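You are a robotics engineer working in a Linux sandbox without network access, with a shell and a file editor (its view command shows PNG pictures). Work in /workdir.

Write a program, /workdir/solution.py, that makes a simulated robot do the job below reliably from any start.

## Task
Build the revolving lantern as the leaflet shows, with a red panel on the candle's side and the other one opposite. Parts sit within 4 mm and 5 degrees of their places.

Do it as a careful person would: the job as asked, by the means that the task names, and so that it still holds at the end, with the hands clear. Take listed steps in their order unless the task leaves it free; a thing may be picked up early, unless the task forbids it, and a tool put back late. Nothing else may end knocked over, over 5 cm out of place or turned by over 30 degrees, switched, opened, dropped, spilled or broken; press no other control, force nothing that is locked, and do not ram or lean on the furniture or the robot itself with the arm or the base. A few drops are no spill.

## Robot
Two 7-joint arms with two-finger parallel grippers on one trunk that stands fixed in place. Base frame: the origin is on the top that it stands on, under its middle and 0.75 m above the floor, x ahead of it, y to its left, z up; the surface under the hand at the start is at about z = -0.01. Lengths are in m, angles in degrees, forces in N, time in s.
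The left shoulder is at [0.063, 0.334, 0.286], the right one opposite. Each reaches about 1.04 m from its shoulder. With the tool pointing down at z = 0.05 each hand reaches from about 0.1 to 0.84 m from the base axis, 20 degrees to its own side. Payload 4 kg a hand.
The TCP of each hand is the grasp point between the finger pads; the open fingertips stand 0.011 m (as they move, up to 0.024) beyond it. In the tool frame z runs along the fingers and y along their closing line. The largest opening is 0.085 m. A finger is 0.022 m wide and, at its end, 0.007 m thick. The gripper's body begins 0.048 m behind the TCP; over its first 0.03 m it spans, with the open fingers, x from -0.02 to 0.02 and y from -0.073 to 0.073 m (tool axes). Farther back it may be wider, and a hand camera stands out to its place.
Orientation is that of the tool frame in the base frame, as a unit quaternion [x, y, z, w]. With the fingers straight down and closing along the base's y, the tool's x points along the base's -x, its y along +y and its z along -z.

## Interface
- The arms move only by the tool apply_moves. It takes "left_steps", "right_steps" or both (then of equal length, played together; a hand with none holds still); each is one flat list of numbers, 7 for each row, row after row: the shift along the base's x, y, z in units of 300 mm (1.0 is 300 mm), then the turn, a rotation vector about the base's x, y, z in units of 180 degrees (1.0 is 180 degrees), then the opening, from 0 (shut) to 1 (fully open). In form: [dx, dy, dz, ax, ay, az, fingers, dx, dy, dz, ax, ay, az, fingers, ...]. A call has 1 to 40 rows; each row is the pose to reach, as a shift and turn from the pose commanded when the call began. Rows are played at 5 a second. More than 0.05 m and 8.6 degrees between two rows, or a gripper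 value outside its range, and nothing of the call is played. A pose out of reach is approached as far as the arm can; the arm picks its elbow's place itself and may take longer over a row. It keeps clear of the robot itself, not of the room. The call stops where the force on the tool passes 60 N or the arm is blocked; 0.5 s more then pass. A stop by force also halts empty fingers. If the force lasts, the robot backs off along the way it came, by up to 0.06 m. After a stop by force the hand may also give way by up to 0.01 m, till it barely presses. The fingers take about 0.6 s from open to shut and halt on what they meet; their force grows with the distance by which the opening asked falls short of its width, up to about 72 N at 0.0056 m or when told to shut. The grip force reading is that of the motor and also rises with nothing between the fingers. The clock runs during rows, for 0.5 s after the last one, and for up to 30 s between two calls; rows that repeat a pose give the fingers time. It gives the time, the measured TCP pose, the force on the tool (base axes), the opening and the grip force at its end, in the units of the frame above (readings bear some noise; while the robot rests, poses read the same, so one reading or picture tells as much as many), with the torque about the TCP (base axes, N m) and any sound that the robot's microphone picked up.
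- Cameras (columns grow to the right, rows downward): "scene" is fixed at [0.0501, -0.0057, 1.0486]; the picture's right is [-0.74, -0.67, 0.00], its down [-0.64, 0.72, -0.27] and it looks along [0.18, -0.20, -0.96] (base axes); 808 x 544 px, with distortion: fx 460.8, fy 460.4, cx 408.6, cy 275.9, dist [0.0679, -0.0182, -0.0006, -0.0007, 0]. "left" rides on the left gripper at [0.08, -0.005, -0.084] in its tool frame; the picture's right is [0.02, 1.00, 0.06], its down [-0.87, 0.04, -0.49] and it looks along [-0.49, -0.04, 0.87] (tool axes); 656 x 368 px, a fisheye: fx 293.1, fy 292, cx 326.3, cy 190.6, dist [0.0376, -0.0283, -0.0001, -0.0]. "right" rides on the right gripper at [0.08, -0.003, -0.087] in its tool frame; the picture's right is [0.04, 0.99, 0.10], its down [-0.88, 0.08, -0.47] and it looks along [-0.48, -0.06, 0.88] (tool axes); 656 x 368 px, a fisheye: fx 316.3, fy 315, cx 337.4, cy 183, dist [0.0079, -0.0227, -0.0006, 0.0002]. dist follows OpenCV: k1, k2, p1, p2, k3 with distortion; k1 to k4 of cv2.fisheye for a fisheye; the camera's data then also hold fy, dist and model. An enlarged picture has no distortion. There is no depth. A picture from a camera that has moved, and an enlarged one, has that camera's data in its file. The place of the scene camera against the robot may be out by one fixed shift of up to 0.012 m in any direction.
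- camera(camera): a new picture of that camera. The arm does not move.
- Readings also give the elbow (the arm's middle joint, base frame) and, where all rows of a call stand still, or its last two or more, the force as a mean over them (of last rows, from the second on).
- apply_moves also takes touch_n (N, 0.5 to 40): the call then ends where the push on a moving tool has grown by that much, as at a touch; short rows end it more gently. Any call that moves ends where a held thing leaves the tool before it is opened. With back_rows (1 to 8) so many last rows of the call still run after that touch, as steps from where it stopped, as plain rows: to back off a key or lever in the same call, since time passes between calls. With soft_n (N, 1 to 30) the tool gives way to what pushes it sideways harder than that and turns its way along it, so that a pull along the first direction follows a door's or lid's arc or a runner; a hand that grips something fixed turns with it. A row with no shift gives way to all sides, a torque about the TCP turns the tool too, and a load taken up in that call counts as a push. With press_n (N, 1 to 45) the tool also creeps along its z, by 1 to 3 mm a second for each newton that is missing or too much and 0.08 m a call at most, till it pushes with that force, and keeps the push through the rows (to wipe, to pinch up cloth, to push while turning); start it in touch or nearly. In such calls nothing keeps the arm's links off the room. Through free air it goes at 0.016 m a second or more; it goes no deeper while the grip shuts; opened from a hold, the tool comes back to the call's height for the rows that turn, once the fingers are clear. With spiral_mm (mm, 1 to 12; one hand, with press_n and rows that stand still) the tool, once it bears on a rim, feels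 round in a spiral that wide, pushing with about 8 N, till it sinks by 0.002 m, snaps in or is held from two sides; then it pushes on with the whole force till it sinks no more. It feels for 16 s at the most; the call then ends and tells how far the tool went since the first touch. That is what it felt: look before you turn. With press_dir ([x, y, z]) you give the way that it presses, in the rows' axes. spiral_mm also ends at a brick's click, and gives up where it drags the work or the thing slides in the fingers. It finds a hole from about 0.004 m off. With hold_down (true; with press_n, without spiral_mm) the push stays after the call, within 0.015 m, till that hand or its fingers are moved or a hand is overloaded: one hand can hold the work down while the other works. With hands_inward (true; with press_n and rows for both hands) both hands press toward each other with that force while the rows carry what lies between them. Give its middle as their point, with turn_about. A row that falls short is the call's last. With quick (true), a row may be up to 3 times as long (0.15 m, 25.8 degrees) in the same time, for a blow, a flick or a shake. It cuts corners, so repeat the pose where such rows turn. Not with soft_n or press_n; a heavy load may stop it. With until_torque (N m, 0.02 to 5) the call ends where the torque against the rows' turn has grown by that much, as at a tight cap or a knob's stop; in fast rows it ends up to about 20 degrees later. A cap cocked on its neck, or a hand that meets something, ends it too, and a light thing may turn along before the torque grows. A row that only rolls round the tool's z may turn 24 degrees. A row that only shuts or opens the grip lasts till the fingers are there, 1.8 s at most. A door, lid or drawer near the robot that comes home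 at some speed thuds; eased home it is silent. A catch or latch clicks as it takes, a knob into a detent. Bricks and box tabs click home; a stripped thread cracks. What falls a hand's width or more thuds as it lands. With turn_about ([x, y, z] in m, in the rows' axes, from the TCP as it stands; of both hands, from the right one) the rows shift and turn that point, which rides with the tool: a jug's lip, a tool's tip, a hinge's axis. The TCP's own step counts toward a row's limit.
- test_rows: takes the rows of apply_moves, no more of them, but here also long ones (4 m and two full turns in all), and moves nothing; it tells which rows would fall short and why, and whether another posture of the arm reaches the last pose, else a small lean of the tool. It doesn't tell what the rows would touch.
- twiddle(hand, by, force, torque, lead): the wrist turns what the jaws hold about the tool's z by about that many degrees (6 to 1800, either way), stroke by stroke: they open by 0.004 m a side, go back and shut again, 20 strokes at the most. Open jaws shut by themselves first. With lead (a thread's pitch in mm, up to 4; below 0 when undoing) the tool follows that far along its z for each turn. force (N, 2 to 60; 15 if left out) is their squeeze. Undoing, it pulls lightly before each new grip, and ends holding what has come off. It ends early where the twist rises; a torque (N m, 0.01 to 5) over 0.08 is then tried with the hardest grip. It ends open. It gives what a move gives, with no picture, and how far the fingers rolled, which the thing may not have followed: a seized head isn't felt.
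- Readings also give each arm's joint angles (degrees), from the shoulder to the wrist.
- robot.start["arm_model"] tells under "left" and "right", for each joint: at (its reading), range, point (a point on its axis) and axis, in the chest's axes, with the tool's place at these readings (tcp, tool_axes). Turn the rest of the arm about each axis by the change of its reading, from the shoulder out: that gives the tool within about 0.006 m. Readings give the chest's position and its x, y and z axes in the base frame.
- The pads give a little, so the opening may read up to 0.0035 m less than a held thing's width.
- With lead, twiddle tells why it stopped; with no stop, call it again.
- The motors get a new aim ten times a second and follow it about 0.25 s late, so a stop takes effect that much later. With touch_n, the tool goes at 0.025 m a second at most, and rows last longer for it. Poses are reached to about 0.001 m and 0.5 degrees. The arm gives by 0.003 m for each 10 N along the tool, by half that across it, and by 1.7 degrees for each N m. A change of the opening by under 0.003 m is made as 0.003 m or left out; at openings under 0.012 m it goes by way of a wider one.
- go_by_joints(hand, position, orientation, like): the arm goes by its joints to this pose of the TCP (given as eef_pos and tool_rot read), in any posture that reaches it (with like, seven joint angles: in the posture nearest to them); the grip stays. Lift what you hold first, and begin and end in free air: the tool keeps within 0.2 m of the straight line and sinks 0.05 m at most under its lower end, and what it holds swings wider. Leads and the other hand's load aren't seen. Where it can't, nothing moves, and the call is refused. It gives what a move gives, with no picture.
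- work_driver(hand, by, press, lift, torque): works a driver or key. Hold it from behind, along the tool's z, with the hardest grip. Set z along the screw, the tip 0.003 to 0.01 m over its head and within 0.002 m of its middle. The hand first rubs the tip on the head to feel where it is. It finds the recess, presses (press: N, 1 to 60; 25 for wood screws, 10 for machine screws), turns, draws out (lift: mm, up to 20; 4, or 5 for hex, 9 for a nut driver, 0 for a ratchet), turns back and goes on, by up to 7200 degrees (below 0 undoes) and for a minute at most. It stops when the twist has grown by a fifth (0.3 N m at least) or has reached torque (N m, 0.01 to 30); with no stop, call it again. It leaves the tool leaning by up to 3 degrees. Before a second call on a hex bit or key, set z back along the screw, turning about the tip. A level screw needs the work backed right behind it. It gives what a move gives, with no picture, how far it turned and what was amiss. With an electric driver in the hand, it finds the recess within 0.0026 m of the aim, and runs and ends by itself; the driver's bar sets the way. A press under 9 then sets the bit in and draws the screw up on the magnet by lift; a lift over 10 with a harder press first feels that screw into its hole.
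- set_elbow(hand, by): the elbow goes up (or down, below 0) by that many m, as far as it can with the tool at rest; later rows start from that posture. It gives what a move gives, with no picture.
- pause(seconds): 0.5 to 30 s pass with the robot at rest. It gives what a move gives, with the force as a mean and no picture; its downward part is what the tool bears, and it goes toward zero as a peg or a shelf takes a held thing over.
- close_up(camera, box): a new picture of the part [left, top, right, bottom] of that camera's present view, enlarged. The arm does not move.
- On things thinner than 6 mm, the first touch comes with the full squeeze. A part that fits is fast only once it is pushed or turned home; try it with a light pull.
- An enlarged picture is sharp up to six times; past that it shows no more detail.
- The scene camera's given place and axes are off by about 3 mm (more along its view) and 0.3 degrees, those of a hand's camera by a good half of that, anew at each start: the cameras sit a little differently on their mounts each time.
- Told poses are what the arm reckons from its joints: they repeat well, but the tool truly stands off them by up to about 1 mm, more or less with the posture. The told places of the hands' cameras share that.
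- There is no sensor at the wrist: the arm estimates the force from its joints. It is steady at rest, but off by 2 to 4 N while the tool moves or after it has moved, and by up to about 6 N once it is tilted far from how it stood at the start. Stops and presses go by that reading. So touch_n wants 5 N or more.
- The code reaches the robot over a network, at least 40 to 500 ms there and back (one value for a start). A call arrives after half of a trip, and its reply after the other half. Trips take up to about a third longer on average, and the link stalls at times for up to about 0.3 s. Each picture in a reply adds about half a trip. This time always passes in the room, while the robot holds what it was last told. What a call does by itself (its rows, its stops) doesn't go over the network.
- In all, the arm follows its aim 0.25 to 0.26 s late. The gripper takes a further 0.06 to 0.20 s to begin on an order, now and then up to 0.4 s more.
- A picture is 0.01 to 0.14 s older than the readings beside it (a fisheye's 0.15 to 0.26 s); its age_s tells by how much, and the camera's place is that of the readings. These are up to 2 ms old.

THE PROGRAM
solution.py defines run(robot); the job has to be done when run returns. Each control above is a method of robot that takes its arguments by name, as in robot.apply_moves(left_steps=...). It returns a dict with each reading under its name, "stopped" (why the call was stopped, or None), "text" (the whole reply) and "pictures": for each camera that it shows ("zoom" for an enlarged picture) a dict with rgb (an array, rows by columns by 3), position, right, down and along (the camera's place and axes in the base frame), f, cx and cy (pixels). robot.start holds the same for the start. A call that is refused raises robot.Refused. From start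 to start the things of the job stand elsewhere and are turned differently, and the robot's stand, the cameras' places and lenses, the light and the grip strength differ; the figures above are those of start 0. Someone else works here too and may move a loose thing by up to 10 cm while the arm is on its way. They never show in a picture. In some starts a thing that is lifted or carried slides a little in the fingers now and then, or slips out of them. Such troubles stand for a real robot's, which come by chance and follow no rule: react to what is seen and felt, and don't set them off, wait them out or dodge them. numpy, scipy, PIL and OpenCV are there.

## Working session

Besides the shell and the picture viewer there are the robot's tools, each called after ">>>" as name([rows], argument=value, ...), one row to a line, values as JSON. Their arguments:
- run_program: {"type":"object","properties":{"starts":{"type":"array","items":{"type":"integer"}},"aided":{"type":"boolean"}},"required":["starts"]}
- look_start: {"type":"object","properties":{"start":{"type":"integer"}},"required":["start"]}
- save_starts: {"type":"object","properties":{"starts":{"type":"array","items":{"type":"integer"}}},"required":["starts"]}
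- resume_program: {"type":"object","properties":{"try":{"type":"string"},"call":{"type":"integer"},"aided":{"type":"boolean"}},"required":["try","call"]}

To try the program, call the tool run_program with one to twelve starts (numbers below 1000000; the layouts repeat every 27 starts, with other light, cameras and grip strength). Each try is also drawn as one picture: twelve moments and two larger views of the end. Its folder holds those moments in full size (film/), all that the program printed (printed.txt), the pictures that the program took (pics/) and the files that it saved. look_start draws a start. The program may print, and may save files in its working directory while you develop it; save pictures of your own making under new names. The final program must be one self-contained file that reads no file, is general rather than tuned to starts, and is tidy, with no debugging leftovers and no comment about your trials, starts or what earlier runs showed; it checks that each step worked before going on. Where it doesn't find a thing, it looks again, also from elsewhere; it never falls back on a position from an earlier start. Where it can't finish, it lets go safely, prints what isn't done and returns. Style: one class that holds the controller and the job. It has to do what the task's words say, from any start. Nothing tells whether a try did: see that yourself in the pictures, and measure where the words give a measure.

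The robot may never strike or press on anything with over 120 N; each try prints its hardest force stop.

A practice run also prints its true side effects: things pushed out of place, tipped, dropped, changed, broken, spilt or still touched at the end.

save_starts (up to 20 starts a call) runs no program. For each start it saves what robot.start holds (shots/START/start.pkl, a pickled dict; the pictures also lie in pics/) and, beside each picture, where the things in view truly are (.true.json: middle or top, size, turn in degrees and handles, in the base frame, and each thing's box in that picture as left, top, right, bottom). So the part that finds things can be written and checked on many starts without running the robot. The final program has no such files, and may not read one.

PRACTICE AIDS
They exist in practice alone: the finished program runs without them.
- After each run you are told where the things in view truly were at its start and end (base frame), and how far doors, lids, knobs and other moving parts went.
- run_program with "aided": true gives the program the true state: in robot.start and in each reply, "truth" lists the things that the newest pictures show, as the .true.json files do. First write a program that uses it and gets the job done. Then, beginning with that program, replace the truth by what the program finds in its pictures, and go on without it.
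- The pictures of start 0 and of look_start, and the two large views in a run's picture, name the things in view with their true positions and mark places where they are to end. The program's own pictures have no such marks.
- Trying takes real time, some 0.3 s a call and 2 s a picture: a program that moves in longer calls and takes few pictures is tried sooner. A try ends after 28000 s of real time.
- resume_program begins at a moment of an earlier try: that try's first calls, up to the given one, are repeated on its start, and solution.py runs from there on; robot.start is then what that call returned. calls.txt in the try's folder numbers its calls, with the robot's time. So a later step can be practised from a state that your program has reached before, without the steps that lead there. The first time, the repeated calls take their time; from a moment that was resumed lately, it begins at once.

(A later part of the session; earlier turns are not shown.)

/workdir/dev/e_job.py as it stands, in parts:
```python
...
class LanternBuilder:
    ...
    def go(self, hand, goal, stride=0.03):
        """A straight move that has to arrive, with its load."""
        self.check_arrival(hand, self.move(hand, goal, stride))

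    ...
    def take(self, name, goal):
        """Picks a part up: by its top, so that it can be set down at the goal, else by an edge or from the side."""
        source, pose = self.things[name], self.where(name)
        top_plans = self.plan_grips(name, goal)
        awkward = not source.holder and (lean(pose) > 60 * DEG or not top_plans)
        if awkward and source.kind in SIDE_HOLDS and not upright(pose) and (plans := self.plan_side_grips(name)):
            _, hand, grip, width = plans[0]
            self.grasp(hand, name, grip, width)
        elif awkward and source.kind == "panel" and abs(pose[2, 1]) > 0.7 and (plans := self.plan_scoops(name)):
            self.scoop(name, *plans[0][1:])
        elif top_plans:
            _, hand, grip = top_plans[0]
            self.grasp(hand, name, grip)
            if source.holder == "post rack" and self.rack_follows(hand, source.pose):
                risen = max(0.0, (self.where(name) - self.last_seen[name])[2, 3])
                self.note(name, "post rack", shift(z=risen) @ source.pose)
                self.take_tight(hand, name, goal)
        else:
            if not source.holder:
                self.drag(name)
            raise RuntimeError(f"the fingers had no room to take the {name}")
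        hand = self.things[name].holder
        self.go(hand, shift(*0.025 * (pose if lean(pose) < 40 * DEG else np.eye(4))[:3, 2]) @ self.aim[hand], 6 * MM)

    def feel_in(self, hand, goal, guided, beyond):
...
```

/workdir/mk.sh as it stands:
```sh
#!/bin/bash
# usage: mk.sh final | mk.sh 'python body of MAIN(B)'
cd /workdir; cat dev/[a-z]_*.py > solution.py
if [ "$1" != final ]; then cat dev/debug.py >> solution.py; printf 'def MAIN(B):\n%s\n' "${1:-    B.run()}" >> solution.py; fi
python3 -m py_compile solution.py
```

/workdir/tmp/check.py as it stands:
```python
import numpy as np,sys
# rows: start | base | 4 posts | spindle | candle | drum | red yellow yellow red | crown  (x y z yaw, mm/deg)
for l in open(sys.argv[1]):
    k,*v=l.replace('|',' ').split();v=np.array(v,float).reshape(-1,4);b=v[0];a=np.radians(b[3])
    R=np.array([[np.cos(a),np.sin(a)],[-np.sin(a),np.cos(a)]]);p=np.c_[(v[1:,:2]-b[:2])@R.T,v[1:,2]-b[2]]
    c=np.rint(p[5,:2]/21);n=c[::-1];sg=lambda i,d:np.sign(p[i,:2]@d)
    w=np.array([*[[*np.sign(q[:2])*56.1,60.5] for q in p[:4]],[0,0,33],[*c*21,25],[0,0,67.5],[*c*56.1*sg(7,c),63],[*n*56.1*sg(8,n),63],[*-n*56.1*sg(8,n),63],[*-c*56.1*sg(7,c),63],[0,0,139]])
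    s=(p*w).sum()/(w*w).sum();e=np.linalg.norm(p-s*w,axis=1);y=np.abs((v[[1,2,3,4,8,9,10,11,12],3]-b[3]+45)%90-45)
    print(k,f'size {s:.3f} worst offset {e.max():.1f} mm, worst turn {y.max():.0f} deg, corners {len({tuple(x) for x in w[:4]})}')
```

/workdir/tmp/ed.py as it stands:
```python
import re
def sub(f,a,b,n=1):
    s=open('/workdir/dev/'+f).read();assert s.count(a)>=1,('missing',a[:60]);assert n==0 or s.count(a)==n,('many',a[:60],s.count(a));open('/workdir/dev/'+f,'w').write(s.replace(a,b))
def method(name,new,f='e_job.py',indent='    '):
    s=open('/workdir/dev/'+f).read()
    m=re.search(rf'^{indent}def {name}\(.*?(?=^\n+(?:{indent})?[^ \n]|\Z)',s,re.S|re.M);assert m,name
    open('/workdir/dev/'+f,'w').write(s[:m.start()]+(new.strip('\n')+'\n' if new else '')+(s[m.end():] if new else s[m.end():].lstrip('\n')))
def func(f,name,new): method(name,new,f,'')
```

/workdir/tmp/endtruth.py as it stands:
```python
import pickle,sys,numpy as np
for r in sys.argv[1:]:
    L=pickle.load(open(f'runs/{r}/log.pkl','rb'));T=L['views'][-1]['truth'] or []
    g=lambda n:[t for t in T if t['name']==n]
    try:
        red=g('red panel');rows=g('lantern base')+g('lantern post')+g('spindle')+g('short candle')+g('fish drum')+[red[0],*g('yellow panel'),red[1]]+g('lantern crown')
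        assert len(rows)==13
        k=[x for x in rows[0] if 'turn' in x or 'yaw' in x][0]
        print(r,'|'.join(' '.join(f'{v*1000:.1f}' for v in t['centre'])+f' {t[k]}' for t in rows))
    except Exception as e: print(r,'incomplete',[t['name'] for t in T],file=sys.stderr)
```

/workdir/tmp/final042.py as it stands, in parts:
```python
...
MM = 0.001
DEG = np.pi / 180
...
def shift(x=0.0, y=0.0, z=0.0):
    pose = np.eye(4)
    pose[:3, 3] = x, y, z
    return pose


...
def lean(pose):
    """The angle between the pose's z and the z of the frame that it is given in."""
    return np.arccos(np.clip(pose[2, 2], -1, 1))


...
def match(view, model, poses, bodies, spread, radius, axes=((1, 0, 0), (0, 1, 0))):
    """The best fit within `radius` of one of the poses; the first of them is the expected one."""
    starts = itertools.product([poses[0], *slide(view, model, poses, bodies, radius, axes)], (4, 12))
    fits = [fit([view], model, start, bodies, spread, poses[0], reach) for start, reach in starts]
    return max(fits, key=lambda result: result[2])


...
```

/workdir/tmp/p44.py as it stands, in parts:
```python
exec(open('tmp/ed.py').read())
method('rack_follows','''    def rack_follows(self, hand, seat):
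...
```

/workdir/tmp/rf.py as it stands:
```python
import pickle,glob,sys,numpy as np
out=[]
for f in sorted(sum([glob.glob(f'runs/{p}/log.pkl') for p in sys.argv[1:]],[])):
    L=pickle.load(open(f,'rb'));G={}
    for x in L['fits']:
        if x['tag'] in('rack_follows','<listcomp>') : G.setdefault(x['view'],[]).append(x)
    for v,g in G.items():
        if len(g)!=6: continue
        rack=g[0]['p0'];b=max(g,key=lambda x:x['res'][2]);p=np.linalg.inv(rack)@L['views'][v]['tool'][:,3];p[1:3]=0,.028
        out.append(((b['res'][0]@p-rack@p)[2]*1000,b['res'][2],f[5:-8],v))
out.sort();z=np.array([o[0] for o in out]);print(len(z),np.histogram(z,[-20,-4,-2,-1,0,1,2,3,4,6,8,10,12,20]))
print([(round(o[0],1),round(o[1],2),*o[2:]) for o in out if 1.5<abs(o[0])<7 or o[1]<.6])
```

```bash
cd /workdir; grep -v "TEXT\|rack_follows  share" runs/044_start1097/log.txt | cut -c1-170 | head -32; python3 tmp/rf.py '044_*' | sed 's/np.float64//g'
```

```text
 396.8 ===== post 4 call 0 real 323
 396.8   set_fingers right 0.0344 -> None w 0.034 g 0.0 F [0.3, 0.2, -1.8] e [-0.5 -0.5 -0.5  0.   0.  -0.1]
 402.0   go_by_joints right <228.2 23.4 217.9 y93.3 t12.0> -> None q [60.1, 10.6, 0.8, 113.9, -9.1, 45.8, 40.1] dq 1
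 403.1    fit#0 v0 refit post rack share 0.98 size 1.000 d [0.1 0.2 0. ] [ 0.  -0.   0.1]
 406.2    fit#1 v1 refit post rack share 1.00 size 1.001 d [ 0.  -0.1  0.1] [-0. -0. -0.]
 406.2    fit#2 v1 fit_seated post 4 share 0.88 size 1.004 d [0.2 0.  0.4] [ 0.1  0.1 -0. ]
 410.8   feel_down right <228.9 23.4 136.5 y93.4 t12.1> -> -0.0003 w 0.034 g 0.1 F [-0.9, -0.9, -1.1] e [-0.1 -0.  -0.3 -0.2  0.1  0. ]
 412.3   set_fingers right 0.0000 -> None w 0.0184 g 78.4 F [-0.7, -0.8, -0.7] e [-0.1 -0.  -0.2 -0.1  0.1  0. ]
 412.3   grasp right post 4 <2.9 0.0 113.1 y180.0 t12.0> -> None 
 418.0   STOP apply_moves stopped in row 7 (right hand): the force on the tool changed by as much as was asked; the commanded pose now lies on the row's line, as far alon
 420.3   feel_down right <228.9 23.4 136.5 y93.4 t12.1> 0.0020 -> 0.0140 w 0.0184 g 79.2 F [-1.5, -0.8, -3.5] e [ 0.5 -0.6  0.   0.1  0.1  0. ]
 420.3   rack_follows right <102.0 0.0 28.6 y0.0 t0.0> -> True 
 424.5   set_fingers right 0.0344 -> None w 0.034 g 0.1 F [-1.7, -0.1, -1.4] e [ 0.5 -0.5  0.2  0.1  0.1  0. ]
 424.5   set_fingers right 0.0344 -> None w 0.034 g 0.1 F [-1.7, -0.1, -1.4] e [ 0.5 -0.5  0.2  0.1  0.1  0. ]
 430.7    fit#15 v4 refit post rack share 0.98 size 1.001 d [ 0.3 -0.   0.1] [-0. -0. -0.]
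 433.8    fit#16 v5 refit post rack share 0.98 size 1.001 d [ 0.1 -0.3  0.1] [-0. -0.  0.]
 435.0    fit#17 v5 fit_seated post 4 share 0.55 size 1.002 d [0.2 0.5 0.1] [ 0.9  0.2 -0. ]
 439.0   feel_down right <229.4 22.1 150.1 y93.4 t12.9> -> -0.0008 w 0.034 g 0.1 F [-0.9, -0.8, -0.7] e [ 0.  -0.  -0.8 -0.2 -0.  -0.1]
 440.6   set_fingers right 0.0000 -> None w 0.0184 g 78.6 F [-0.6, 0.1, -1.1] e [ 0.1  0.1  0.4 -0.3  0.   0.1]
 440.6   grasp right post 4 <2.9 0.0 113.1 y180.0 t12.0> -> None 
 441.9   set_fingers left 0.0000 -> None w 0.0 g 59.6 F [0.9, 0.4, -1.5] e [-0.3  0.3  0.  -0.  -0.   0. ]
 447.9   go_by_joints left <326.6 297.0 273.9 y24.6 t-25.8> -> None q [-5.4, 15.0, -2.2, 101.6, -8.7, 87.7, -19.1] dq 2
 449.5   follow left . -> None q [4.7, 24.3, -2.8, 99.2, -20.9, 84.7, -33.7] dq 3
 451.8   STOP apply_moves stopped in row 8 (left hand): the force on the tool changed by as much as was asked; the commanded pose now lies on the row's line, as far along
 453.9   feel_down left <228.3 105.8 38.6 y33.4 t-35.0> 0.0020 -> 0.0102 w 0.0 g 60.3 F [0.6, 0.1, 0.1] e [ 0.4 -0.1  0.  -0.   0.   0.1]
 456.0   PULL [229.7  22.  230.6] t12.7 s-0.1 [-1.1, 0.0, -2.8] [0.04, 0.02, -0.1] [55.9, 9.4, -2.8, 113.0, -9.2, 47.7, 40.5] 29.7
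 475.7   go_by_joints left <280.0 620.0 360.0 y-0.0 t-0.0> -> None q [-38.6, 6.6, 16.6, 89.9, -1.9, 83.5, 55.1] dq 17
 475.7   follow left . -> None q [-38.6, 6.6, 16.6, 89.9, -1.9, 83.5, 55.1] dq 17
 475.7   draw_out right post 4 <228.3 105.8 46.6 y33.4 t-35.0> -> None 
 477.2   take post 4 <335.7 -37.8 23.0 y-176.9 t0.0> -> None 
 481.0   follow right . -> None q [42.4, 7.0, 4.2, 96.2, -10.9, 70.2, 57.9] dq 4
 482.1    fit#18 v6 fit_held post 4 share 0.38 size 1.005 d [-0.1  0.4 -0.1] [ 0.   0.  -0.1]
2 (array([0, 0, 0, 1, 0, 0, 0, 0, 0, 1, 0, 0, 0]), array([-20,  -4,  -2,  -1,   0,   1,   2,   3,   4,   6,   8,  10,  12,
        20]))
[]
```

```bash
cd /workdir; cat > tmp/p45.py <<'EOF'
exec(open('tmp/ed.py').read())
sub('e_job.py','''        hand = self.things[name].holder
        self.go(hand, shift(*0.025 * (pose if lean(pose) < 40 * DEG else np.eye(4))[:3, 2]) @ self.aim[hand], 6 * MM)
''','''        if source.holder != "post rack":
            hand, up = self.things[name].holder, (pose if lean(pose) < 40 * DEG else np.eye(4))[:3, 2]
            self.go(hand, shift(*0.025 * up) @ self.aim[hand], 6 * MM)
''')
EOF
python3 tmp/p45.py; ./mk.sh; rm -rf dev_bak045; cp -r dev dev_bak045
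```

```text
(no output)
```

>>> run_program(starts=[2007,2012,2015,2016,2017,2018,2020,2022,2024,2025,2027,2032], aided=true)

```text
start 2007: the program ran to its end; ended at 808 s after 440 calls; force stops 0; side effects: none; picture: runs/045_start2007/film.png
truly, at the start (base frame, m): lantern base middle [0.192, 0.094, 0.014], turned -113.0 degrees; lantern post middle [0.247, 0.454, 0.078], turned 84.0 degrees; lantern post middle [0.241, 0.401, 0.078], turned -97.0 degrees; lantern post middle [0.235, 0.349, 0.078], turned -94.0 degrees; lantern post middle [0.229, 0.296, 0.078], turned -4.0 degrees; spindle middle [0.223, 0.244, 0.049], turned -11.0 degrees; short candle middle [0.385, 0.24, 0.011], turned 70.0 degrees; fish drum middle [0.357, 0.296, 0.022], turned 79.0 degrees; red panel middle [0.227, -0.11, 0.055], turned 81.0 degrees; yellow panel middle [0.269, -0.116, 0.055], turned 81.0 degrees; yellow panel middle [0.35, -0.13, 0.055], turned -99.0 degrees; red panel middle [0.31, -0.123, 0.055], turned -99.0 degrees; lantern crown middle [0.305, -0.42, 0.015], turned -27.0 degrees; leaflet middle [0.548, 0.13, 0.126], turned -95.0 degrees; mosquito coil box middle [0.718, 0.445, 0.051], turned -66.0 degrees; stack of craft paper middle [0.528, 0.524, 0.0], turned -68.0 degrees
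truly, at the end (base frame, m): lantern base middle [0.192, 0.094, 0.014], turned -113.0 degrees; lantern post middle [0.223, 0.016, 0.078], turned -22.0 degrees; lantern post middle [0.114, 0.062, 0.078], turned 157.0 degrees; lantern post middle [0.269, 0.126, 0.078], turned -113.0 degrees; lantern post middle [0.16, 0.172, 0.078], turned -23.0 degrees; spindle middle [0.191, 0.094, 0.049], turned 38.0 degrees; short candle middle [0.171, 0.102, 0.04], turned -42.0 degrees; fish drum middle [0.191, 0.094, 0.086], turned 41.0 degrees; red panel middle [0.137, 0.118, 0.08], turned 67.0 degrees; yellow panel middle [0.168, 0.039, 0.08], turned 157.0 degrees; yellow panel middle [0.213, 0.149, 0.08], turned -23.0 degrees; red panel middle [0.246, 0.072, 0.08], turned -113.0 degrees; lantern crown middle [0.191, 0.094, 0.161], turned 67.0 degrees; post rack middle [0.234, 0.349, 0.009], turned -96.0 degrees; stack of craft paper middle [0.528, 0.524, 0.0], turned -68.0 degrees
The lantern is built.
real 980 cpu 123

start 2012: the program ran to its end; ended at 1150 s after 501 calls; force stops 0; side effects: none; picture: runs/045_start2012/film.png
truly, at the start (base frame, m): lantern base middle [0.284, -0.262, 0.013], turned -86.0 degrees; lantern post middle [0.124, -0.086, 0.07], turned -16.0 degrees; lantern post middle [0.095, -0.224, 0.07], turned 78.0 degrees; lantern post middle [0.114, -0.132, 0.07], turned -101.0 degrees; lantern post middle [0.105, -0.178, 0.07], turned -16.0 degrees; spindle middle [0.134, -0.041, 0.044], turned -26.0 degrees; short candle middle [0.322, -0.066, 0.01], turned 176.0 degrees; fish drum middle [0.38, -0.117, 0.02], turned -49.0 degrees; red panel middle [0.421, -0.415, 0.049], turned 101.0 degrees; yellow panel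 middle [0.345, -0.43, 0.049], turned -79.0 degrees; yellow panel middle [0.308, -0.437, 0.049], turned -79.0 degrees; red panel middle [0.382, -0.422, 0.049], turned 101.0 degrees; lantern crown middle [0.267, -0.676, 0.014], turned -11.0 degrees; panel rack middle [0.364, -0.426, 0.006], turned -79.0 degrees; leaflet middle [0.583, -0.305, 0.131], turned -88.0 degrees; stack of craft paper middle [0.512, -0.745, 0.001], turned -52.0 degrees
truly, at the end (base frame, m): lantern base middle [0.284, -0.261, 0.013], turned -86.0 degrees; lantern post middle [0.236, -0.317, 0.07], turned -86.0 degrees; lantern post middle [0.333, -0.205, 0.07], turned 94.0 degrees; lantern post middle [0.228, -0.213, 0.07], turned -176.0 degrees; lantern post middle [0.34, -0.31, 0.07], turned 4.0 degrees; spindle middle [0.284, -0.261, 0.044], turned -85.0 degrees; short candle middle [0.265, -0.263, 0.036], turned -105.0 degrees; fish drum middle [0.285, -0.261, 0.077], turned -165.0 degrees; red panel middle [0.232, -0.264, 0.072], turned -86.0 degrees; yellow panel middle [0.288, -0.313, 0.072], turned 4.0 degrees; yellow panel middle [0.28, -0.208, 0.072], turned 4.0 degrees; red panel middle [0.337, -0.258, 0.072], turned 94.0 degrees; lantern crown middle [0.284, -0.261, 0.143], turned 4.0 degrees; panel rack middle [0.366, -0.426, 0.006], turned -78.0 degrees; stack of craft paper middle [0.512, -0.745, 0.001], turned -52.0 degrees
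The lantern is built.
real 1434 cpu 124

start 2015: the program ran to its end; ended at 808 s after 429 calls; force stops 0; side effects: none; picture: runs/045_start2015/film.png
truly, at the start (base frame, m): lantern base middle [0.282, -0.097, 0.014], turned -87.0 degrees; lantern post middle [0.217, 0.231, 0.076], turned 93.0 degrees; lantern post middle [0.22, 0.18, 0.076], turned 1.0 degrees; lantern post middle [0.223, 0.129, 0.076], turned -180.0 degrees; lantern post middle [0.229, 0.027, 0.076], turned -87.0 degrees; spindle middle [0.226, 0.078, 0.048], turned 30.0 degrees; short candle middle [0.144, 0.057, 0.011], turned 149.0 degrees; fish drum middle [0.379, 0.214, 0.022], turned 71.0 degrees; red panel middle [0.225, -0.284, 0.054], turned -88.0 degrees; yellow panel middle [0.349, -0.28, 0.054], turned -88.0 degrees; yellow panel middle [0.268, -0.283, 0.054], turned 92.0 degrees; red panel middle [0.306, -0.282, 0.054], turned 92.0 degrees; lantern crown middle [0.239, -0.488, 0.015], turned -151.0 degrees; leaflet middle [0.55, -0.029, 0.119], turned -101.0 degrees; stack of craft paper middle [0.609, -0.556, 0.0], turned -20.0 degrees; post rack middle [0.223, 0.129, 0.009], turned -87.0 degrees
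truly, at the end (base frame, m): lantern base middle [0.283, -0.097, 0.014], turned -87.0 degrees; lantern post middle [0.229, -0.157, 0.076], turned -87.0 degrees; lantern post middle [0.223, -0.043, 0.076], turned 3.0 degrees; lantern post middle [0.343, -0.151, 0.076], turned -177.0 degrees; lantern post middle [0.337, -0.037, 0.076], turned -87.0 degrees; spindle middle [0.283, -0.097, 0.048], turned -61.0 degrees; short candle middle [0.262, -0.098, 0.039], turned 47.0 degrees; fish drum middle [0.283, -0.097, 0.083], turned 44.0 degrees; red panel middle [0.226, -0.1, 0.078], turned -87.0 degrees; yellow panel middle [0.279, -0.039, 0.078], turned 3.0 degrees; yellow panel middle [0.287, -0.155, 0.078], turned 3.0 degrees; red panel middle [0.341, -0.093, 0.078], turned 93.0 degrees; lantern crown middle [0.284, -0.097, 0.156], turned -87.0 degrees
The lantern is built.
real 960 cpu 123

start 2016: the program ran to its end; ended at 766 s after 430 calls; force stops 0; side effects: none; picture: runs/045_start2016/film.png
truly, at the start (base frame, m): lantern base middle [0.327, -0.051, 0.008], turned -85.0 degrees; lantern post middle [0.282, 0.29, 0.065], turned 88.0 degrees; lantern post middle [0.278, 0.243, 0.065], turned 180.0 degrees; lantern post middle [0.275, 0.197, 0.065], turned -94.0 degrees; lantern post middle [0.272, 0.15, 0.065], turned -98.0 degrees; spindle middle [0.269, 0.103, 0.039], turned -136.0 degrees; short candle middle [0.088, 0.027, 0.005], turned 42.0 degrees; fish drum middle [0.426, 0.181, 0.016], turned 177.0 degrees; red panel middle [0.271, -0.225, 0.045], turned -95.0 degrees; yellow panel middle [0.344, -0.231, 0.045], turned 85.0 degrees; yellow panel middle [0.309, -0.228, 0.045], turned -95.0 degrees; red panel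 middle [0.234, -0.222, 0.045], turned 85.0 degrees; lantern crown middle [0.23, -0.446, 0.009], turned -81.0 degrees; leaflet middle [0.582, -0.192, 0.113], turned -102.0 degrees; post rack middle [0.275, 0.197, 0.003], turned -94.0 degrees; stack of craft paper middle [0.556, -0.526, -0.003], turned 102.0 degrees
truly, at the end (base frame, m): lantern base middle [0.327, -0.051, 0.008], turned -85.0 degrees; lantern post middle [0.28, -0.108, 0.065], turned -85.0 degrees; lantern post middle [0.27, -0.004, 0.065], turned 95.0 degrees; lantern post middle [0.384, -0.098, 0.065], turned 95.0 degrees; lantern post middle [0.374, 0.006, 0.065], turned -85.0 degrees; spindle middle [0.327, -0.051, 0.039], turned 160.0 degrees; short candle middle [0.307, -0.053, 0.031], turned 107.0 degrees; fish drum middle [0.327, -0.051, 0.072], turned 138.0 degrees; red panel middle [0.38, -0.045, 0.067], turned -85.0 degrees; yellow panel middle [0.323, 0.001, 0.067], turned -175.0 degrees; yellow panel middle [0.333, -0.103, 0.067], turned -175.0 degrees; red panel middle [0.276, -0.056, 0.067], turned 95.0 degrees; lantern crown middle [0.328, -0.05, 0.138], turned -85.0 degrees
The lantern is built.
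real 943 cpu 129

start 2017: the program ran to its end; ended at 886 s after 448 calls; force stops 0; side effects: none; picture: runs/045_start2017/film.png
truly, at the start (base frame, m): lantern base middle [0.252, -0.213, 0.012], turned -85.0 degrees; lantern post middle [0.163, 0.142, 0.07], turned -68.0 degrees; lantern post middle [0.18, 0.098, 0.07], turned 111.0 degrees; lantern post middle [0.197, 0.053, 0.07], turned 111.0 degrees; lantern post middle [0.214, 0.008, 0.07], turned 111.0 degrees; spindle middle [0.231, -0.037, 0.044], turned 102.0 degrees; short candle middle [0.296, -0.088, 0.009], turned -107.0 degrees; fish drum middle [0.023, -0.202, 0.02], turned 159.0 degrees; red panel middle [0.154, -0.396, 0.05], turned -97.0 degrees; yellow panel middle [0.266, -0.411, 0.05], turned 83.0 degrees; yellow panel middle [0.23, -0.406, 0.05], turned -97.0 degrees; red panel middle [0.192, -0.401, 0.05], turned 83.0 degrees; lantern crown middle [0.154, -0.592, 0.013], turned -51.0 degrees; leaflet middle [0.498, -0.199, 0.135], turned -94.0 degrees; stack of craft paper middle [0.492, -0.666, 0.0], turned -43.0 degrees; panel rack middle [0.21, -0.403, 0.006], turned -97.0 degrees
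truly, at the end (base frame, m): lantern base middle [0.253, -0.213, 0.012], turned -86.0 degrees; lantern post middle [0.204, -0.27, 0.07], turned 4.0 degrees; lantern post middle [0.195, -0.163, 0.07], turned -175.0 degrees; lantern post middle [0.31, -0.262, 0.07], turned 94.0 degrees; lantern post middle [0.302, -0.155, 0.07], turned 95.0 degrees; spindle middle [0.253, -0.213, 0.044], turned 173.0 degrees; short candle middle [0.233, -0.214, 0.036], turned -27.0 degrees; fish drum middle [0.253, -0.213, 0.077], turned -166.0 degrees; red panel middle [0.2, -0.217, 0.073], turned 94.0 degrees; yellow panel middle [0.249, -0.158, 0.073], turned -176.0 degrees; yellow panel middle [0.258, -0.266, 0.073], turned 4.0 degrees; red panel middle [0.307, -0.209, 0.073], turned -86.0 degrees; lantern crown middle [0.253, -0.213, 0.145], turned -176.0 degrees; stack of craft paper middle [0.492, -0.666, 0.0], turned -43.0 degrees; panel rack middle [0.21, -0.403, 0.006], turned -97.0 degrees
The lantern is built.
real 1029 cpu 125

start 2018: the program ran to its end; ended at 941 s after 482 calls; force stops 0; side effects: none; picture: runs/045_start2018/film.png
truly, at the start (base frame, m): lantern base middle [0.291, -0.206, 0.014], turned -87.0 degrees; lantern post middle [0.157, 0.124, 0.077], turned 102.0 degrees; lantern post middle [0.203, -0.078, 0.077], turned 103.0 degrees; lantern post middle [0.18, 0.023, 0.077], turned 14.0 degrees; lantern post middle [0.191, -0.027, 0.077], turned 103.0 degrees; spindle middle [0.169, 0.074, 0.049], turned 37.0 degrees; short candle middle [0.241, 0.194, 0.011], turned -24.0 degrees; fish drum middle [0.158, -0.172, 0.023], turned -160.0 degrees; red panel middle [0.257, -0.433, 0.055], turned -69.0 degrees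; yellow panel middle [0.218, -0.448, 0.055], turned -69.0 degrees; yellow panel middle [0.293, -0.418, 0.055], turned 111.0 degrees; red panel middle [0.334, -0.402, 0.055], turned 111.0 degrees; lantern crown middle [0.404, -0.665, 0.015], turned -162.0 degrees; post rack middle [0.18, 0.023, 0.009], turned -77.0 degrees; panel rack middle [0.275, -0.425, 0.007], turned -69.0 degrees; leaflet middle [0.606, -0.236, 0.122], turned -64.0 degrees
truly, at the end (base frame, m): lantern base middle [0.292, -0.206, 0.014], turned -87.0 degrees; lantern post middle [0.237, -0.267, 0.077], turned -87.0 degrees; lantern post middle [0.347, -0.145, 0.077], turned 93.0 degrees; lantern post middle [0.231, -0.151, 0.077], turned 3.0 degrees; lantern post middle [0.353, -0.261, 0.077], turned 3.0 degrees; spindle middle [0.292, -0.206, 0.049], turned -63.0 degrees; short candle middle [0.271, -0.207, 0.04], turned 54.0 degrees; fish drum middle [0.292, -0.205, 0.085], turned -157.0 degrees; red panel middle [0.35, -0.204, 0.08], turned -88.0 degrees; yellow panel middle [0.29, -0.147, 0.08], turned 3.0 degrees; yellow panel middle [0.296, -0.263, 0.08], turned -177.0 degrees; red panel middle [0.235, -0.208, 0.08], turned -87.0 degrees; lantern crown middle [0.292, -0.205, 0.158], turned 3.0 degrees; panel rack middle [0.275, -0.425, 0.007], turned -69.0 degrees
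The lantern is built.
real 1172 cpu 126

start 2020: the program ran to its end; ended at 1102 s after 502 calls; force stops 0; side effects: none; picture: runs/045_start2020/film.png
truly, at the start (base frame, m): lantern base middle [0.246, -0.25, 0.014], turned 178.0 degrees; lantern post middle [0.103, 0.112, 0.074], turned 100.0 degrees; lantern post middle [0.138, -0.084, 0.074], turned 10.0 degrees; lantern post middle [0.121, 0.014, 0.074], turned 100.0 degrees; lantern post middle [0.129, -0.035, 0.074], turned -174.0 degrees; spindle middle [0.112, 0.063, 0.047], turned 70.0 degrees; short candle middle [0.156, 0.199, 0.011], turned -143.0 degrees; fish drum middle [0.283, -0.035, 0.022], turned -15.0 degrees; red panel middle [0.215, -0.416, 0.053], turned 77.0 degrees; yellow panel middle [0.177, -0.407, 0.053], turned 77.0 degrees; yellow panel middle [0.295, -0.435, 0.053], turned -103.0 degrees; red panel middle [0.254, -0.425, 0.053], turned -103.0 degrees; lantern crown middle [0.323, -0.638, 0.015], turned -56.0 degrees; leaflet middle [0.569, -0.175, 0.127], turned -107.0 degrees; panel rack middle [0.236, -0.421, 0.007], turned -103.0 degrees; mosquito coil box middle [0.717, 0.177, 0.06], turned -98.0 degrees
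truly, at the end (base frame, m): lantern base middle [0.245, -0.25, 0.014], turned 178.0 degrees; lantern post middle [0.187, -0.303, 0.074], turned 178.0 degrees; lantern post middle [0.303, -0.196, 0.074], turned -2.0 degrees; lantern post middle [0.192, -0.192, 0.074], turned 88.0 degrees; lantern post middle [0.298, -0.308, 0.074], turned 88.0 degrees; spindle middle [0.245, -0.25, 0.047], turned 64.0 degrees; short candle middle [0.246, -0.228, 0.039], turned -12.0 degrees; fish drum middle [0.245, -0.25, 0.081], turned -108.0 degrees; red panel middle [0.248, -0.195, 0.076], turned 178.0 degrees; yellow panel middle [0.189, -0.247, 0.076], turned -92.0 degrees; yellow panel middle [0.301, -0.252, 0.076], turned -93.0 degrees; red panel middle [0.243, -0.306, 0.076], turned -2.0 degrees; lantern crown middle [0.244, -0.25, 0.152], turned -93.0 degrees; panel rack middle [0.235, -0.42, 0.007], turned -103.0 degrees
The lantern is built.
real 1341 cpu 121

start 2022: the program ran to its end; ended at 828 s after 467 calls; force stops 0; side effects: none; picture: runs/045_start2022/film.png
truly, at the start (base frame, m): lantern base middle [0.229, -0.089, 0.009], turned -80.0 degrees; lantern post middle [0.172, 0.278, 0.069], turned -176.0 degrees; lantern post middle [0.191, 0.081, 0.069], turned 5.0 degrees; lantern post middle [0.182, 0.18, 0.069], turned 99.0 degrees; lantern post middle [0.186, 0.13, 0.069], turned 95.0 degrees; spindle middle [0.177, 0.229, 0.042], turned -10.0 degrees; short candle middle [0.061, 0.122, 0.006], turned -99.0 degrees; fish drum middle [0.31, 0.279, 0.017], turned 79.0 degrees; red panel middle [0.224, -0.298, 0.048], turned -72.0 degrees; yellow panel middle [0.298, -0.273, 0.048], turned -72.0 degrees; yellow panel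 middle [0.259, -0.286, 0.048], turned 108.0 degrees; red panel middle [0.186, -0.31, 0.048], turned 108.0 degrees; lantern crown middle [0.204, -0.497, 0.01], turned -168.0 degrees; leaflet middle [0.559, -0.105, 0.113], turned -84.0 degrees; stack of craft paper middle [0.598, -0.593, -0.004], turned -71.0 degrees; panel rack middle [0.241, -0.292, 0.002], turned -72.0 degrees
truly, at the end (base frame, m): lantern base middle [0.229, -0.09, 0.009], turned -80.0 degrees; lantern post middle [0.183, -0.154, 0.069], turned -80.0 degrees; lantern post middle [0.274, -0.026, 0.069], turned 10.0 degrees; lantern post middle [0.164, -0.045, 0.069], turned -171.0 degrees; lantern post middle [0.293, -0.135, 0.069], turned 100.0 degrees; spindle middle [0.229, -0.09, 0.042], turned 65.0 degrees; short candle middle [0.208, -0.093, 0.034], turned -60.0 degrees; fish drum middle [0.229, -0.09, 0.076], turned 40.0 degrees; red panel middle [0.284, -0.081, 0.072], turned -80.0 degrees; yellow panel middle [0.22, -0.036, 0.072], turned 10.0 degrees; yellow panel middle [0.238, -0.146, 0.072], turned -170.0 degrees; red panel middle [0.173, -0.099, 0.072], turned -80.0 degrees; lantern crown middle [0.229, -0.09, 0.147], turned -170.0 degrees
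The lantern is built.
real 1004 cpu 124

start 2024: the program ran to its end; ended at 804 s after 458 calls; force stops 0; side effects: none; picture: runs/045_start2024/film.png
truly, at the start (base frame, m): lantern base middle [0.191, 0.062, 0.018], turned -99.0 degrees; lantern post middle [0.195, 0.31, 0.078], turned 92.0 degrees; lantern post middle [0.197, 0.26, 0.078], turned 2.0 degrees; lantern post middle [0.193, 0.36, 0.078], turned 92.0 degrees; lantern post middle [0.191, 0.41, 0.078], turned 92.0 degrees; spindle middle [0.189, 0.46, 0.051], turned 163.0 degrees; short candle middle [0.367, 0.15, 0.014], turned -126.0 degrees; fish drum middle [0.339, 0.332, 0.026], turned -126.0 degrees; red panel middle [0.119, -0.12, 0.057], turned 65.0 degrees; yellow panel middle [0.154, -0.136, 0.057], turned 65.0 degrees; yellow panel middle [0.191, -0.153, 0.057], turned 65.0 degrees; red panel middle [0.227, -0.17, 0.057], turned 65.0 degrees; lantern crown middle [0.265, -0.382, 0.019], turned -161.0 degrees; leaflet middle [0.552, 0.103, 0.13], turned -87.0 degrees; panel rack middle [0.173, -0.144, 0.01], turned -115.0 degrees; stack of craft paper middle [0.578, -0.375, 0.005], turned -44.0 degrees
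truly, at the end (base frame, m): lantern base middle [0.192, 0.063, 0.018], turned -100.0 degrees; lantern post middle [0.146, 0.127, 0.078], turned 81.0 degrees; lantern post middle [0.256, 0.109, 0.078], turned -10.0 degrees; lantern post middle [0.238, -0.002, 0.078], turned 170.0 degrees; lantern post middle [0.127, 0.016, 0.078], turned -9.0 degrees; spindle middle [0.191, 0.063, 0.051], turned 60.0 degrees; short candle middle [0.17, 0.066, 0.043], turned 179.0 degrees; fish drum middle [0.191, 0.062, 0.086], turned -165.0 degrees; red panel middle [0.136, 0.072, 0.081], turned 80.0 degrees; yellow panel middle [0.201, 0.119, 0.081], turned -10.0 degrees; yellow panel middle [0.182, 0.008, 0.081], turned -10.0 degrees; red panel middle [0.247, 0.053, 0.081], turned 80.0 degrees; lantern crown middle [0.192, 0.063, 0.157], turned -99.0 degrees; stack of craft paper middle [0.531, 0.557, 0.005], turned -128.0 degrees; post rack middle [0.192, 0.358, 0.012], turned -88.0 degrees
The lantern is built.
real 977 cpu 124

start 2025: the program ran to its end; ended at 815 s after 456 calls; force stops 0; side effects: none; picture: runs/045_start2025/film.png
truly, at the start (base frame, m): lantern base middle [0.136, -0.167, 0.011], turned -94.0 degrees; lantern post middle [0.21, 0.192, 0.075], turned 179.0 degrees; lantern post middle [0.21, 0.138, 0.075], turned 177.0 degrees; lantern post middle [0.21, 0.085, 0.075], turned 90.0 degrees; lantern post middle [0.211, 0.032, 0.075], turned -1.0 degrees; spindle middle [0.211, -0.021, 0.046], turned 99.0 degrees; short candle middle [0.095, 0.013, 0.007], turned 166.0 degrees; fish drum middle [0.307, -0.17, 0.019], turned -19.0 degrees; red panel middle [0.277, -0.367, 0.052], turned 78.0 degrees; yellow panel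 middle [0.361, -0.386, 0.052], turned 78.0 degrees; yellow panel middle [0.236, -0.359, 0.052], turned -102.0 degrees; red panel middle [0.319, -0.377, 0.052], turned -102.0 degrees; lantern crown middle [0.279, -0.604, 0.012], turned -14.0 degrees; stack of craft paper middle [0.526, -0.623, -0.004], turned -71.0 degrees; leaflet middle [0.58, -0.175, 0.12], turned -87.0 degrees; post rack middle [0.21, 0.085, 0.005], turned -90.0 degrees
truly, at the end (base frame, m): lantern base middle [0.136, -0.167, 0.011], turned -94.0 degrees; lantern post middle [0.072, -0.222, 0.075], turned -4.0 degrees; lantern post middle [0.191, -0.231, 0.075], turned -4.0 degrees; lantern post middle [0.081, -0.103, 0.075], turned 86.0 degrees; lantern post middle [0.2, -0.112, 0.075], turned -4.0 degrees; spindle middle [0.136, -0.167, 0.046], turned 17.0 degrees; short candle middle [0.114, -0.166, 0.037], turned -92.0 degrees; fish drum middle [0.136, -0.167, 0.083], turned 36.0 degrees; red panel middle [0.076, -0.162, 0.078], turned 86.0 degrees; yellow panel middle [0.14, -0.107, 0.078], turned 176.0 degrees; yellow panel middle [0.132, -0.226, 0.078], turned 176.0 degrees; red panel middle [0.195, -0.17, 0.078], turned -94.0 degrees; lantern crown middle [0.136, -0.167, 0.159], turned -94.0 degrees; panel rack middle [0.297, -0.372, 0.003], turned -102.0 degrees; stack of craft paper middle [0.526, -0.623, -0.004], turned -71.0 degrees
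The lantern is built.
real 963 cpu 120

start 2027: the program ran to its end; ended at 1261 s after 490 calls; force stops 0; side effects: none; picture: runs/045_start2027/film.png
truly, at the start (base frame, m): lantern base middle [0.341, -0.104, 0.015], turned 178.0 degrees; lantern post middle [0.1, 0.214, 0.077], turned 95.0 degrees; lantern post middle [0.115, 0.007, 0.077], turned -86.0 degrees; lantern post middle [0.108, 0.11, 0.077], turned 94.0 degrees; lantern post middle [0.112, 0.059, 0.077], turned 94.0 degrees; spindle middle [0.104, 0.162, 0.049], turned 174.0 degrees; short candle middle [0.375, 0.248, 0.011], turned -102.0 degrees; fish drum middle [0.091, -0.156, 0.023], turned -130.0 degrees; red panel middle [0.372, -0.315, 0.055], turned -84.0 degrees; yellow panel middle [0.33, -0.319, 0.055], turned -84.0 degrees; yellow panel middle [0.289, -0.323, 0.055], turned -84.0 degrees; red panel middle [0.415, -0.31, 0.055], turned -84.0 degrees; lantern crown middle [0.306, -0.502, 0.016], turned -105.0 degrees; leaflet middle [0.599, -0.098, 0.122], turned -101.0 degrees; stack of craft paper middle [0.678, -0.581, 0.0], turned -89.0 degrees; panel rack middle [0.352, -0.317, 0.007], turned -84.0 degrees
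truly, at the end (base frame, m): lantern base middle [0.339, -0.103, 0.015], turned 178.0 degrees; lantern post middle [0.279, -0.159, 0.077], turned -92.0 degrees; lantern post middle [0.4, -0.047, 0.077], turned -92.0 degrees; lantern post middle [0.284, -0.043, 0.077], turned 88.0 degrees; lantern post middle [0.396, -0.163, 0.077], turned -2.0 degrees; spindle middle [0.339, -0.103, 0.049], turned 156.0 degrees; short candle middle [0.341, -0.082, 0.04], turned -90.0 degrees; fish drum middle [0.34, -0.103, 0.085], turned -88.0 degrees; red panel middle [0.342, -0.045, 0.08], turned -2.0 degrees; yellow panel middle [0.282, -0.101, 0.08], turned -92.0 degrees; yellow panel middle [0.398, -0.105, 0.08], turned -92.0 degrees; red panel middle [0.338, -0.161, 0.08], turned -2.0 degrees; lantern crown middle [0.34, -0.103, 0.159], turned -2.0 degrees
The lantern is built.
real 1515 cpu 126

start 2032: the program ran to its end; ended at 1081 s after 498 calls; force stops 0; side effects: none; picture: runs/045_start2032/film.png
truly, at the start (base frame, m): lantern base middle [0.279, -0.274, 0.016], turned -88.0 degrees; lantern post middle [0.204, 0.06, 0.072], turned 63.0 degrees; lantern post middle [0.183, 0.018, 0.072], turned 63.0 degrees; lantern post middle [0.161, -0.023, 0.072], turned -114.0 degrees; lantern post middle [0.119, -0.107, 0.072], turned 153.0 degrees; spindle middle [0.14, -0.065, 0.047], turned 127.0 degrees; short candle middle [0.429, -0.099, 0.013], turned -44.0 degrees; fish drum middle [0.326, -0.058, 0.023], turned -101.0 degrees; red panel middle [0.18, -0.437, 0.052], turned -101.0 degrees; yellow panel middle [0.29, -0.458, 0.052], turned 79.0 degrees; yellow panel middle [0.256, -0.452, 0.052], turned -101.0 degrees; red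 panel middle [0.219, -0.445, 0.052], turned 79.0 degrees; lantern crown middle [0.302, -0.663, 0.017], turned 168.0 degrees; mosquito coil box middle [0.677, 0.138, 0.056], turned -95.0 degrees; leaflet middle [0.604, -0.274, 0.122], turned -80.0 degrees; stack of craft paper middle [0.522, 0.223, 0.004], turned -115.0 degrees
truly, at the end (base frame, m): lantern base middle [0.279, -0.274, 0.016], turned -88.0 degrees; lantern post middle [0.228, -0.328, 0.072], turned 2.0 degrees; lantern post middle [0.225, -0.223, 0.072], turned 2.0 degrees; lantern post middle [0.333, -0.325, 0.072], turned -178.0 degrees; lantern post middle [0.329, -0.22, 0.072], turned 92.0 degrees; spindle middle [0.279, -0.273, 0.046], turned 52.0 degrees; short candle middle [0.259, -0.275, 0.039], turned -147.0 degrees; fish drum middle [0.279, -0.274, 0.079], turned 126.0 degrees; red panel middle [0.226, -0.275, 0.075], turned 92.0 degrees; yellow panel middle [0.278, -0.221, 0.075], turned -178.0 degrees; yellow panel middle [0.28, -0.327, 0.075], turned 2.0 degrees; red panel middle [0.331, -0.272, 0.075], turned 92.0 degrees; lantern crown middle [0.279, -0.274, 0.146], turned 2.0 degrees; panel rack middle [0.235, -0.448, 0.009], turned -101.0 degrees
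The lantern is built.
real 1319 cpu 129
```

```bash
cd /workdir; python3 tmp/endtruth.py $(cd runs; ls -d 045_*) > tmp/e2.txt; python3 tmp/check.py tmp/e2.txt; python3 tmp/rf.py '045_*' | sed 's/np.float64//g'; cat > tmp/pecks.py <<'EOF'
import glob,sys,re,collections
H=collections.defaultdict(list)
for f in sorted(sum([glob.glob(f'runs/{p}/log.txt') for p in sys.argv[1:]],[])):
    n=0
    for l in open(f):
        if re.match(r'\s*[\d.]+\s+(take|hand_over) ',l): n=0
        if ' feel_down ' in l: n+=1
        m=re.match(r'\s*[\d.]+\s+insert (?:red |yellow )?(\w+)',l)
        if m: H[m[1]].append((n,f[5:-8]));n=0
for k,v in H.items(): print(k,sorted(collections.Counter(x[0] for x in v).items()),[x for x in v if x[0]>4])
EOF
python3 tmp/pecks.py '037_*' '043_*' '045_*'
```

```text
045_start2007 size 1.057 worst offset 2.3 mm, worst turn 1 deg, corners 4
045_start2012 size 0.937 worst offset 1.3 mm, worst turn 0 deg, corners 4
045_start2015 size 1.021 worst offset 1.3 mm, worst turn 0 deg, corners 4
045_start2016 size 0.936 worst offset 1.6 mm, worst turn 0 deg, corners 4
045_start2017 size 0.959 worst offset 1.5 mm, worst turn 1 deg, corners 4
045_start2018 size 1.039 worst offset 1.7 mm, worst turn 1 deg, corners 4
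045_start2020 size 0.992 worst offset 1.3 mm, worst turn 1 deg, corners 4
045_start2022 size 0.994 worst offset 1.3 mm, worst turn 1 deg, corners 4
045_start2024 size 1.000 worst offset 1.6 mm, worst turn 1 deg, corners 4
045_start2025 size 1.063 worst offset 1.3 mm, worst turn 0 deg, corners 4
045_start2027 size 1.033 worst offset 1.6 mm, worst turn 0 deg, corners 4
045_start2032 size 0.934 worst offset 1.3 mm, worst turn 0 deg, corners 4
166 (array([ 0,  0,  2, 75, 78,  4,  0,  0,  0,  0,  3,  4,  0]), array([-20,  -4,  -2,  -1,   0,   1,   2,   3,   4,   6,   8,  10,  12,
        20]))
[]
candle [(1, 27), (2, 1)] []
spindle [(1, 28)] []
drum [(1, 28)] []
post [(1, 103), (2, 7)] []
panel [(1, 104), (2, 4)] []
crown [(1, 26), (2, 1)] []
```

```bash
cd /workdir; cat mk.sh; ./mk.sh final; python3 tmp/unused.py; awk 'length>120' solution.py; wc solution.py; diff -r dev dev_bak045 && echo same; cat tmp/check.py; cat tmp/e3.txt | head -3
```

```text
#!/bin/bash
# usage: mk.sh final | mk.sh 'python body of MAIN(B)'
cd /workdir; cat dev/[a-z]_*.py > solution.py
if [ "$1" != final ]; then cat dev/debug.py >> solution.py; printf 'def MAIN(B):\n%s\n' "${1:-    B.run()}" >> solution.py; fi
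python3 -m py_compile solution.py
unused func __init__
  1901  12860 103883 solution.py
same
import numpy as np,sys
# rows: start | base | 4 posts | spindle | candle | drum | red yellow yellow red | crown  (x y z yaw, mm/deg)
for l in open(sys.argv[1]):
    k,*v=l.replace('|',' ').split();v=np.array(v,float).reshape(-1,4);b=v[0];a=np.radians(b[3])
    R=np.array([[np.cos(a),np.sin(a)],[-np.sin(a),np.cos(a)]]);p=np.c_[(v[1:,:2]-b[:2])@R.T,v[1:,2]-b[2]]
    c=np.rint(p[5,:2]/21);n=c[::-1];sg=lambda i,d:np.sign(p[i,:2]@d)
    w=np.array([*[[*np.sign(q[:2])*56.1,60.5] for q in p[:4]],[0,0,33],[*c*21,25],[0,0,67.5],[*c*56.1*sg(7,c),63],[*n*56.1*sg(8,n),63],[*-n*56.1*sg(8,n),63],[*-c*56.1*sg(7,c),63],[0,0,139]])
    s=(p*w).sum()/(w*w).sum();e=np.linalg.norm(p-s*w,axis=1);y=np.abs((v[[1,2,3,4,8,9,10,11,12],3]-b[3]+45)%90-45)
    print(k,f'size {s:.3f} worst offset {e.max():.1f} mm, worst turn {y.max():.0f} deg, corners {len({tuple(x) for x in w[:4]})}')
1081 205 -22 12 97|157 -84 72 97|253 40 72 -172|267 -70 72 8|143 27 72 -173|205 -22 45 0|226 -19 37 0|205 -22 80 0|150 -29 75 -83|197 33 75 -173|211 -78 75 7|260 -16 75 97|205 -22 150 -173
1082 341 -104 15 178|281 -160 77 -92|402 -48 77 -93|285 -44 77 88|397 -164 77 -2|341 -104 49 0|342 -82 40 0|341 -104 85 0|344 -45 80 -2|283 -102 80 -92|399 -105 80 -92|339 -162 80 -2|341 -104 159 -3
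1083 330 -162 15 -119|257 -183 73 151|351 -235 73 61|309 -89 73 61|403 -141 73 -119|330 -162 46 0|312 -152 39 0|330 -162 80 0|283 -137 75 -119|356 -114 75 -29|303 -209 75 151|377 -188 75 61|330 -162 148 -29
```

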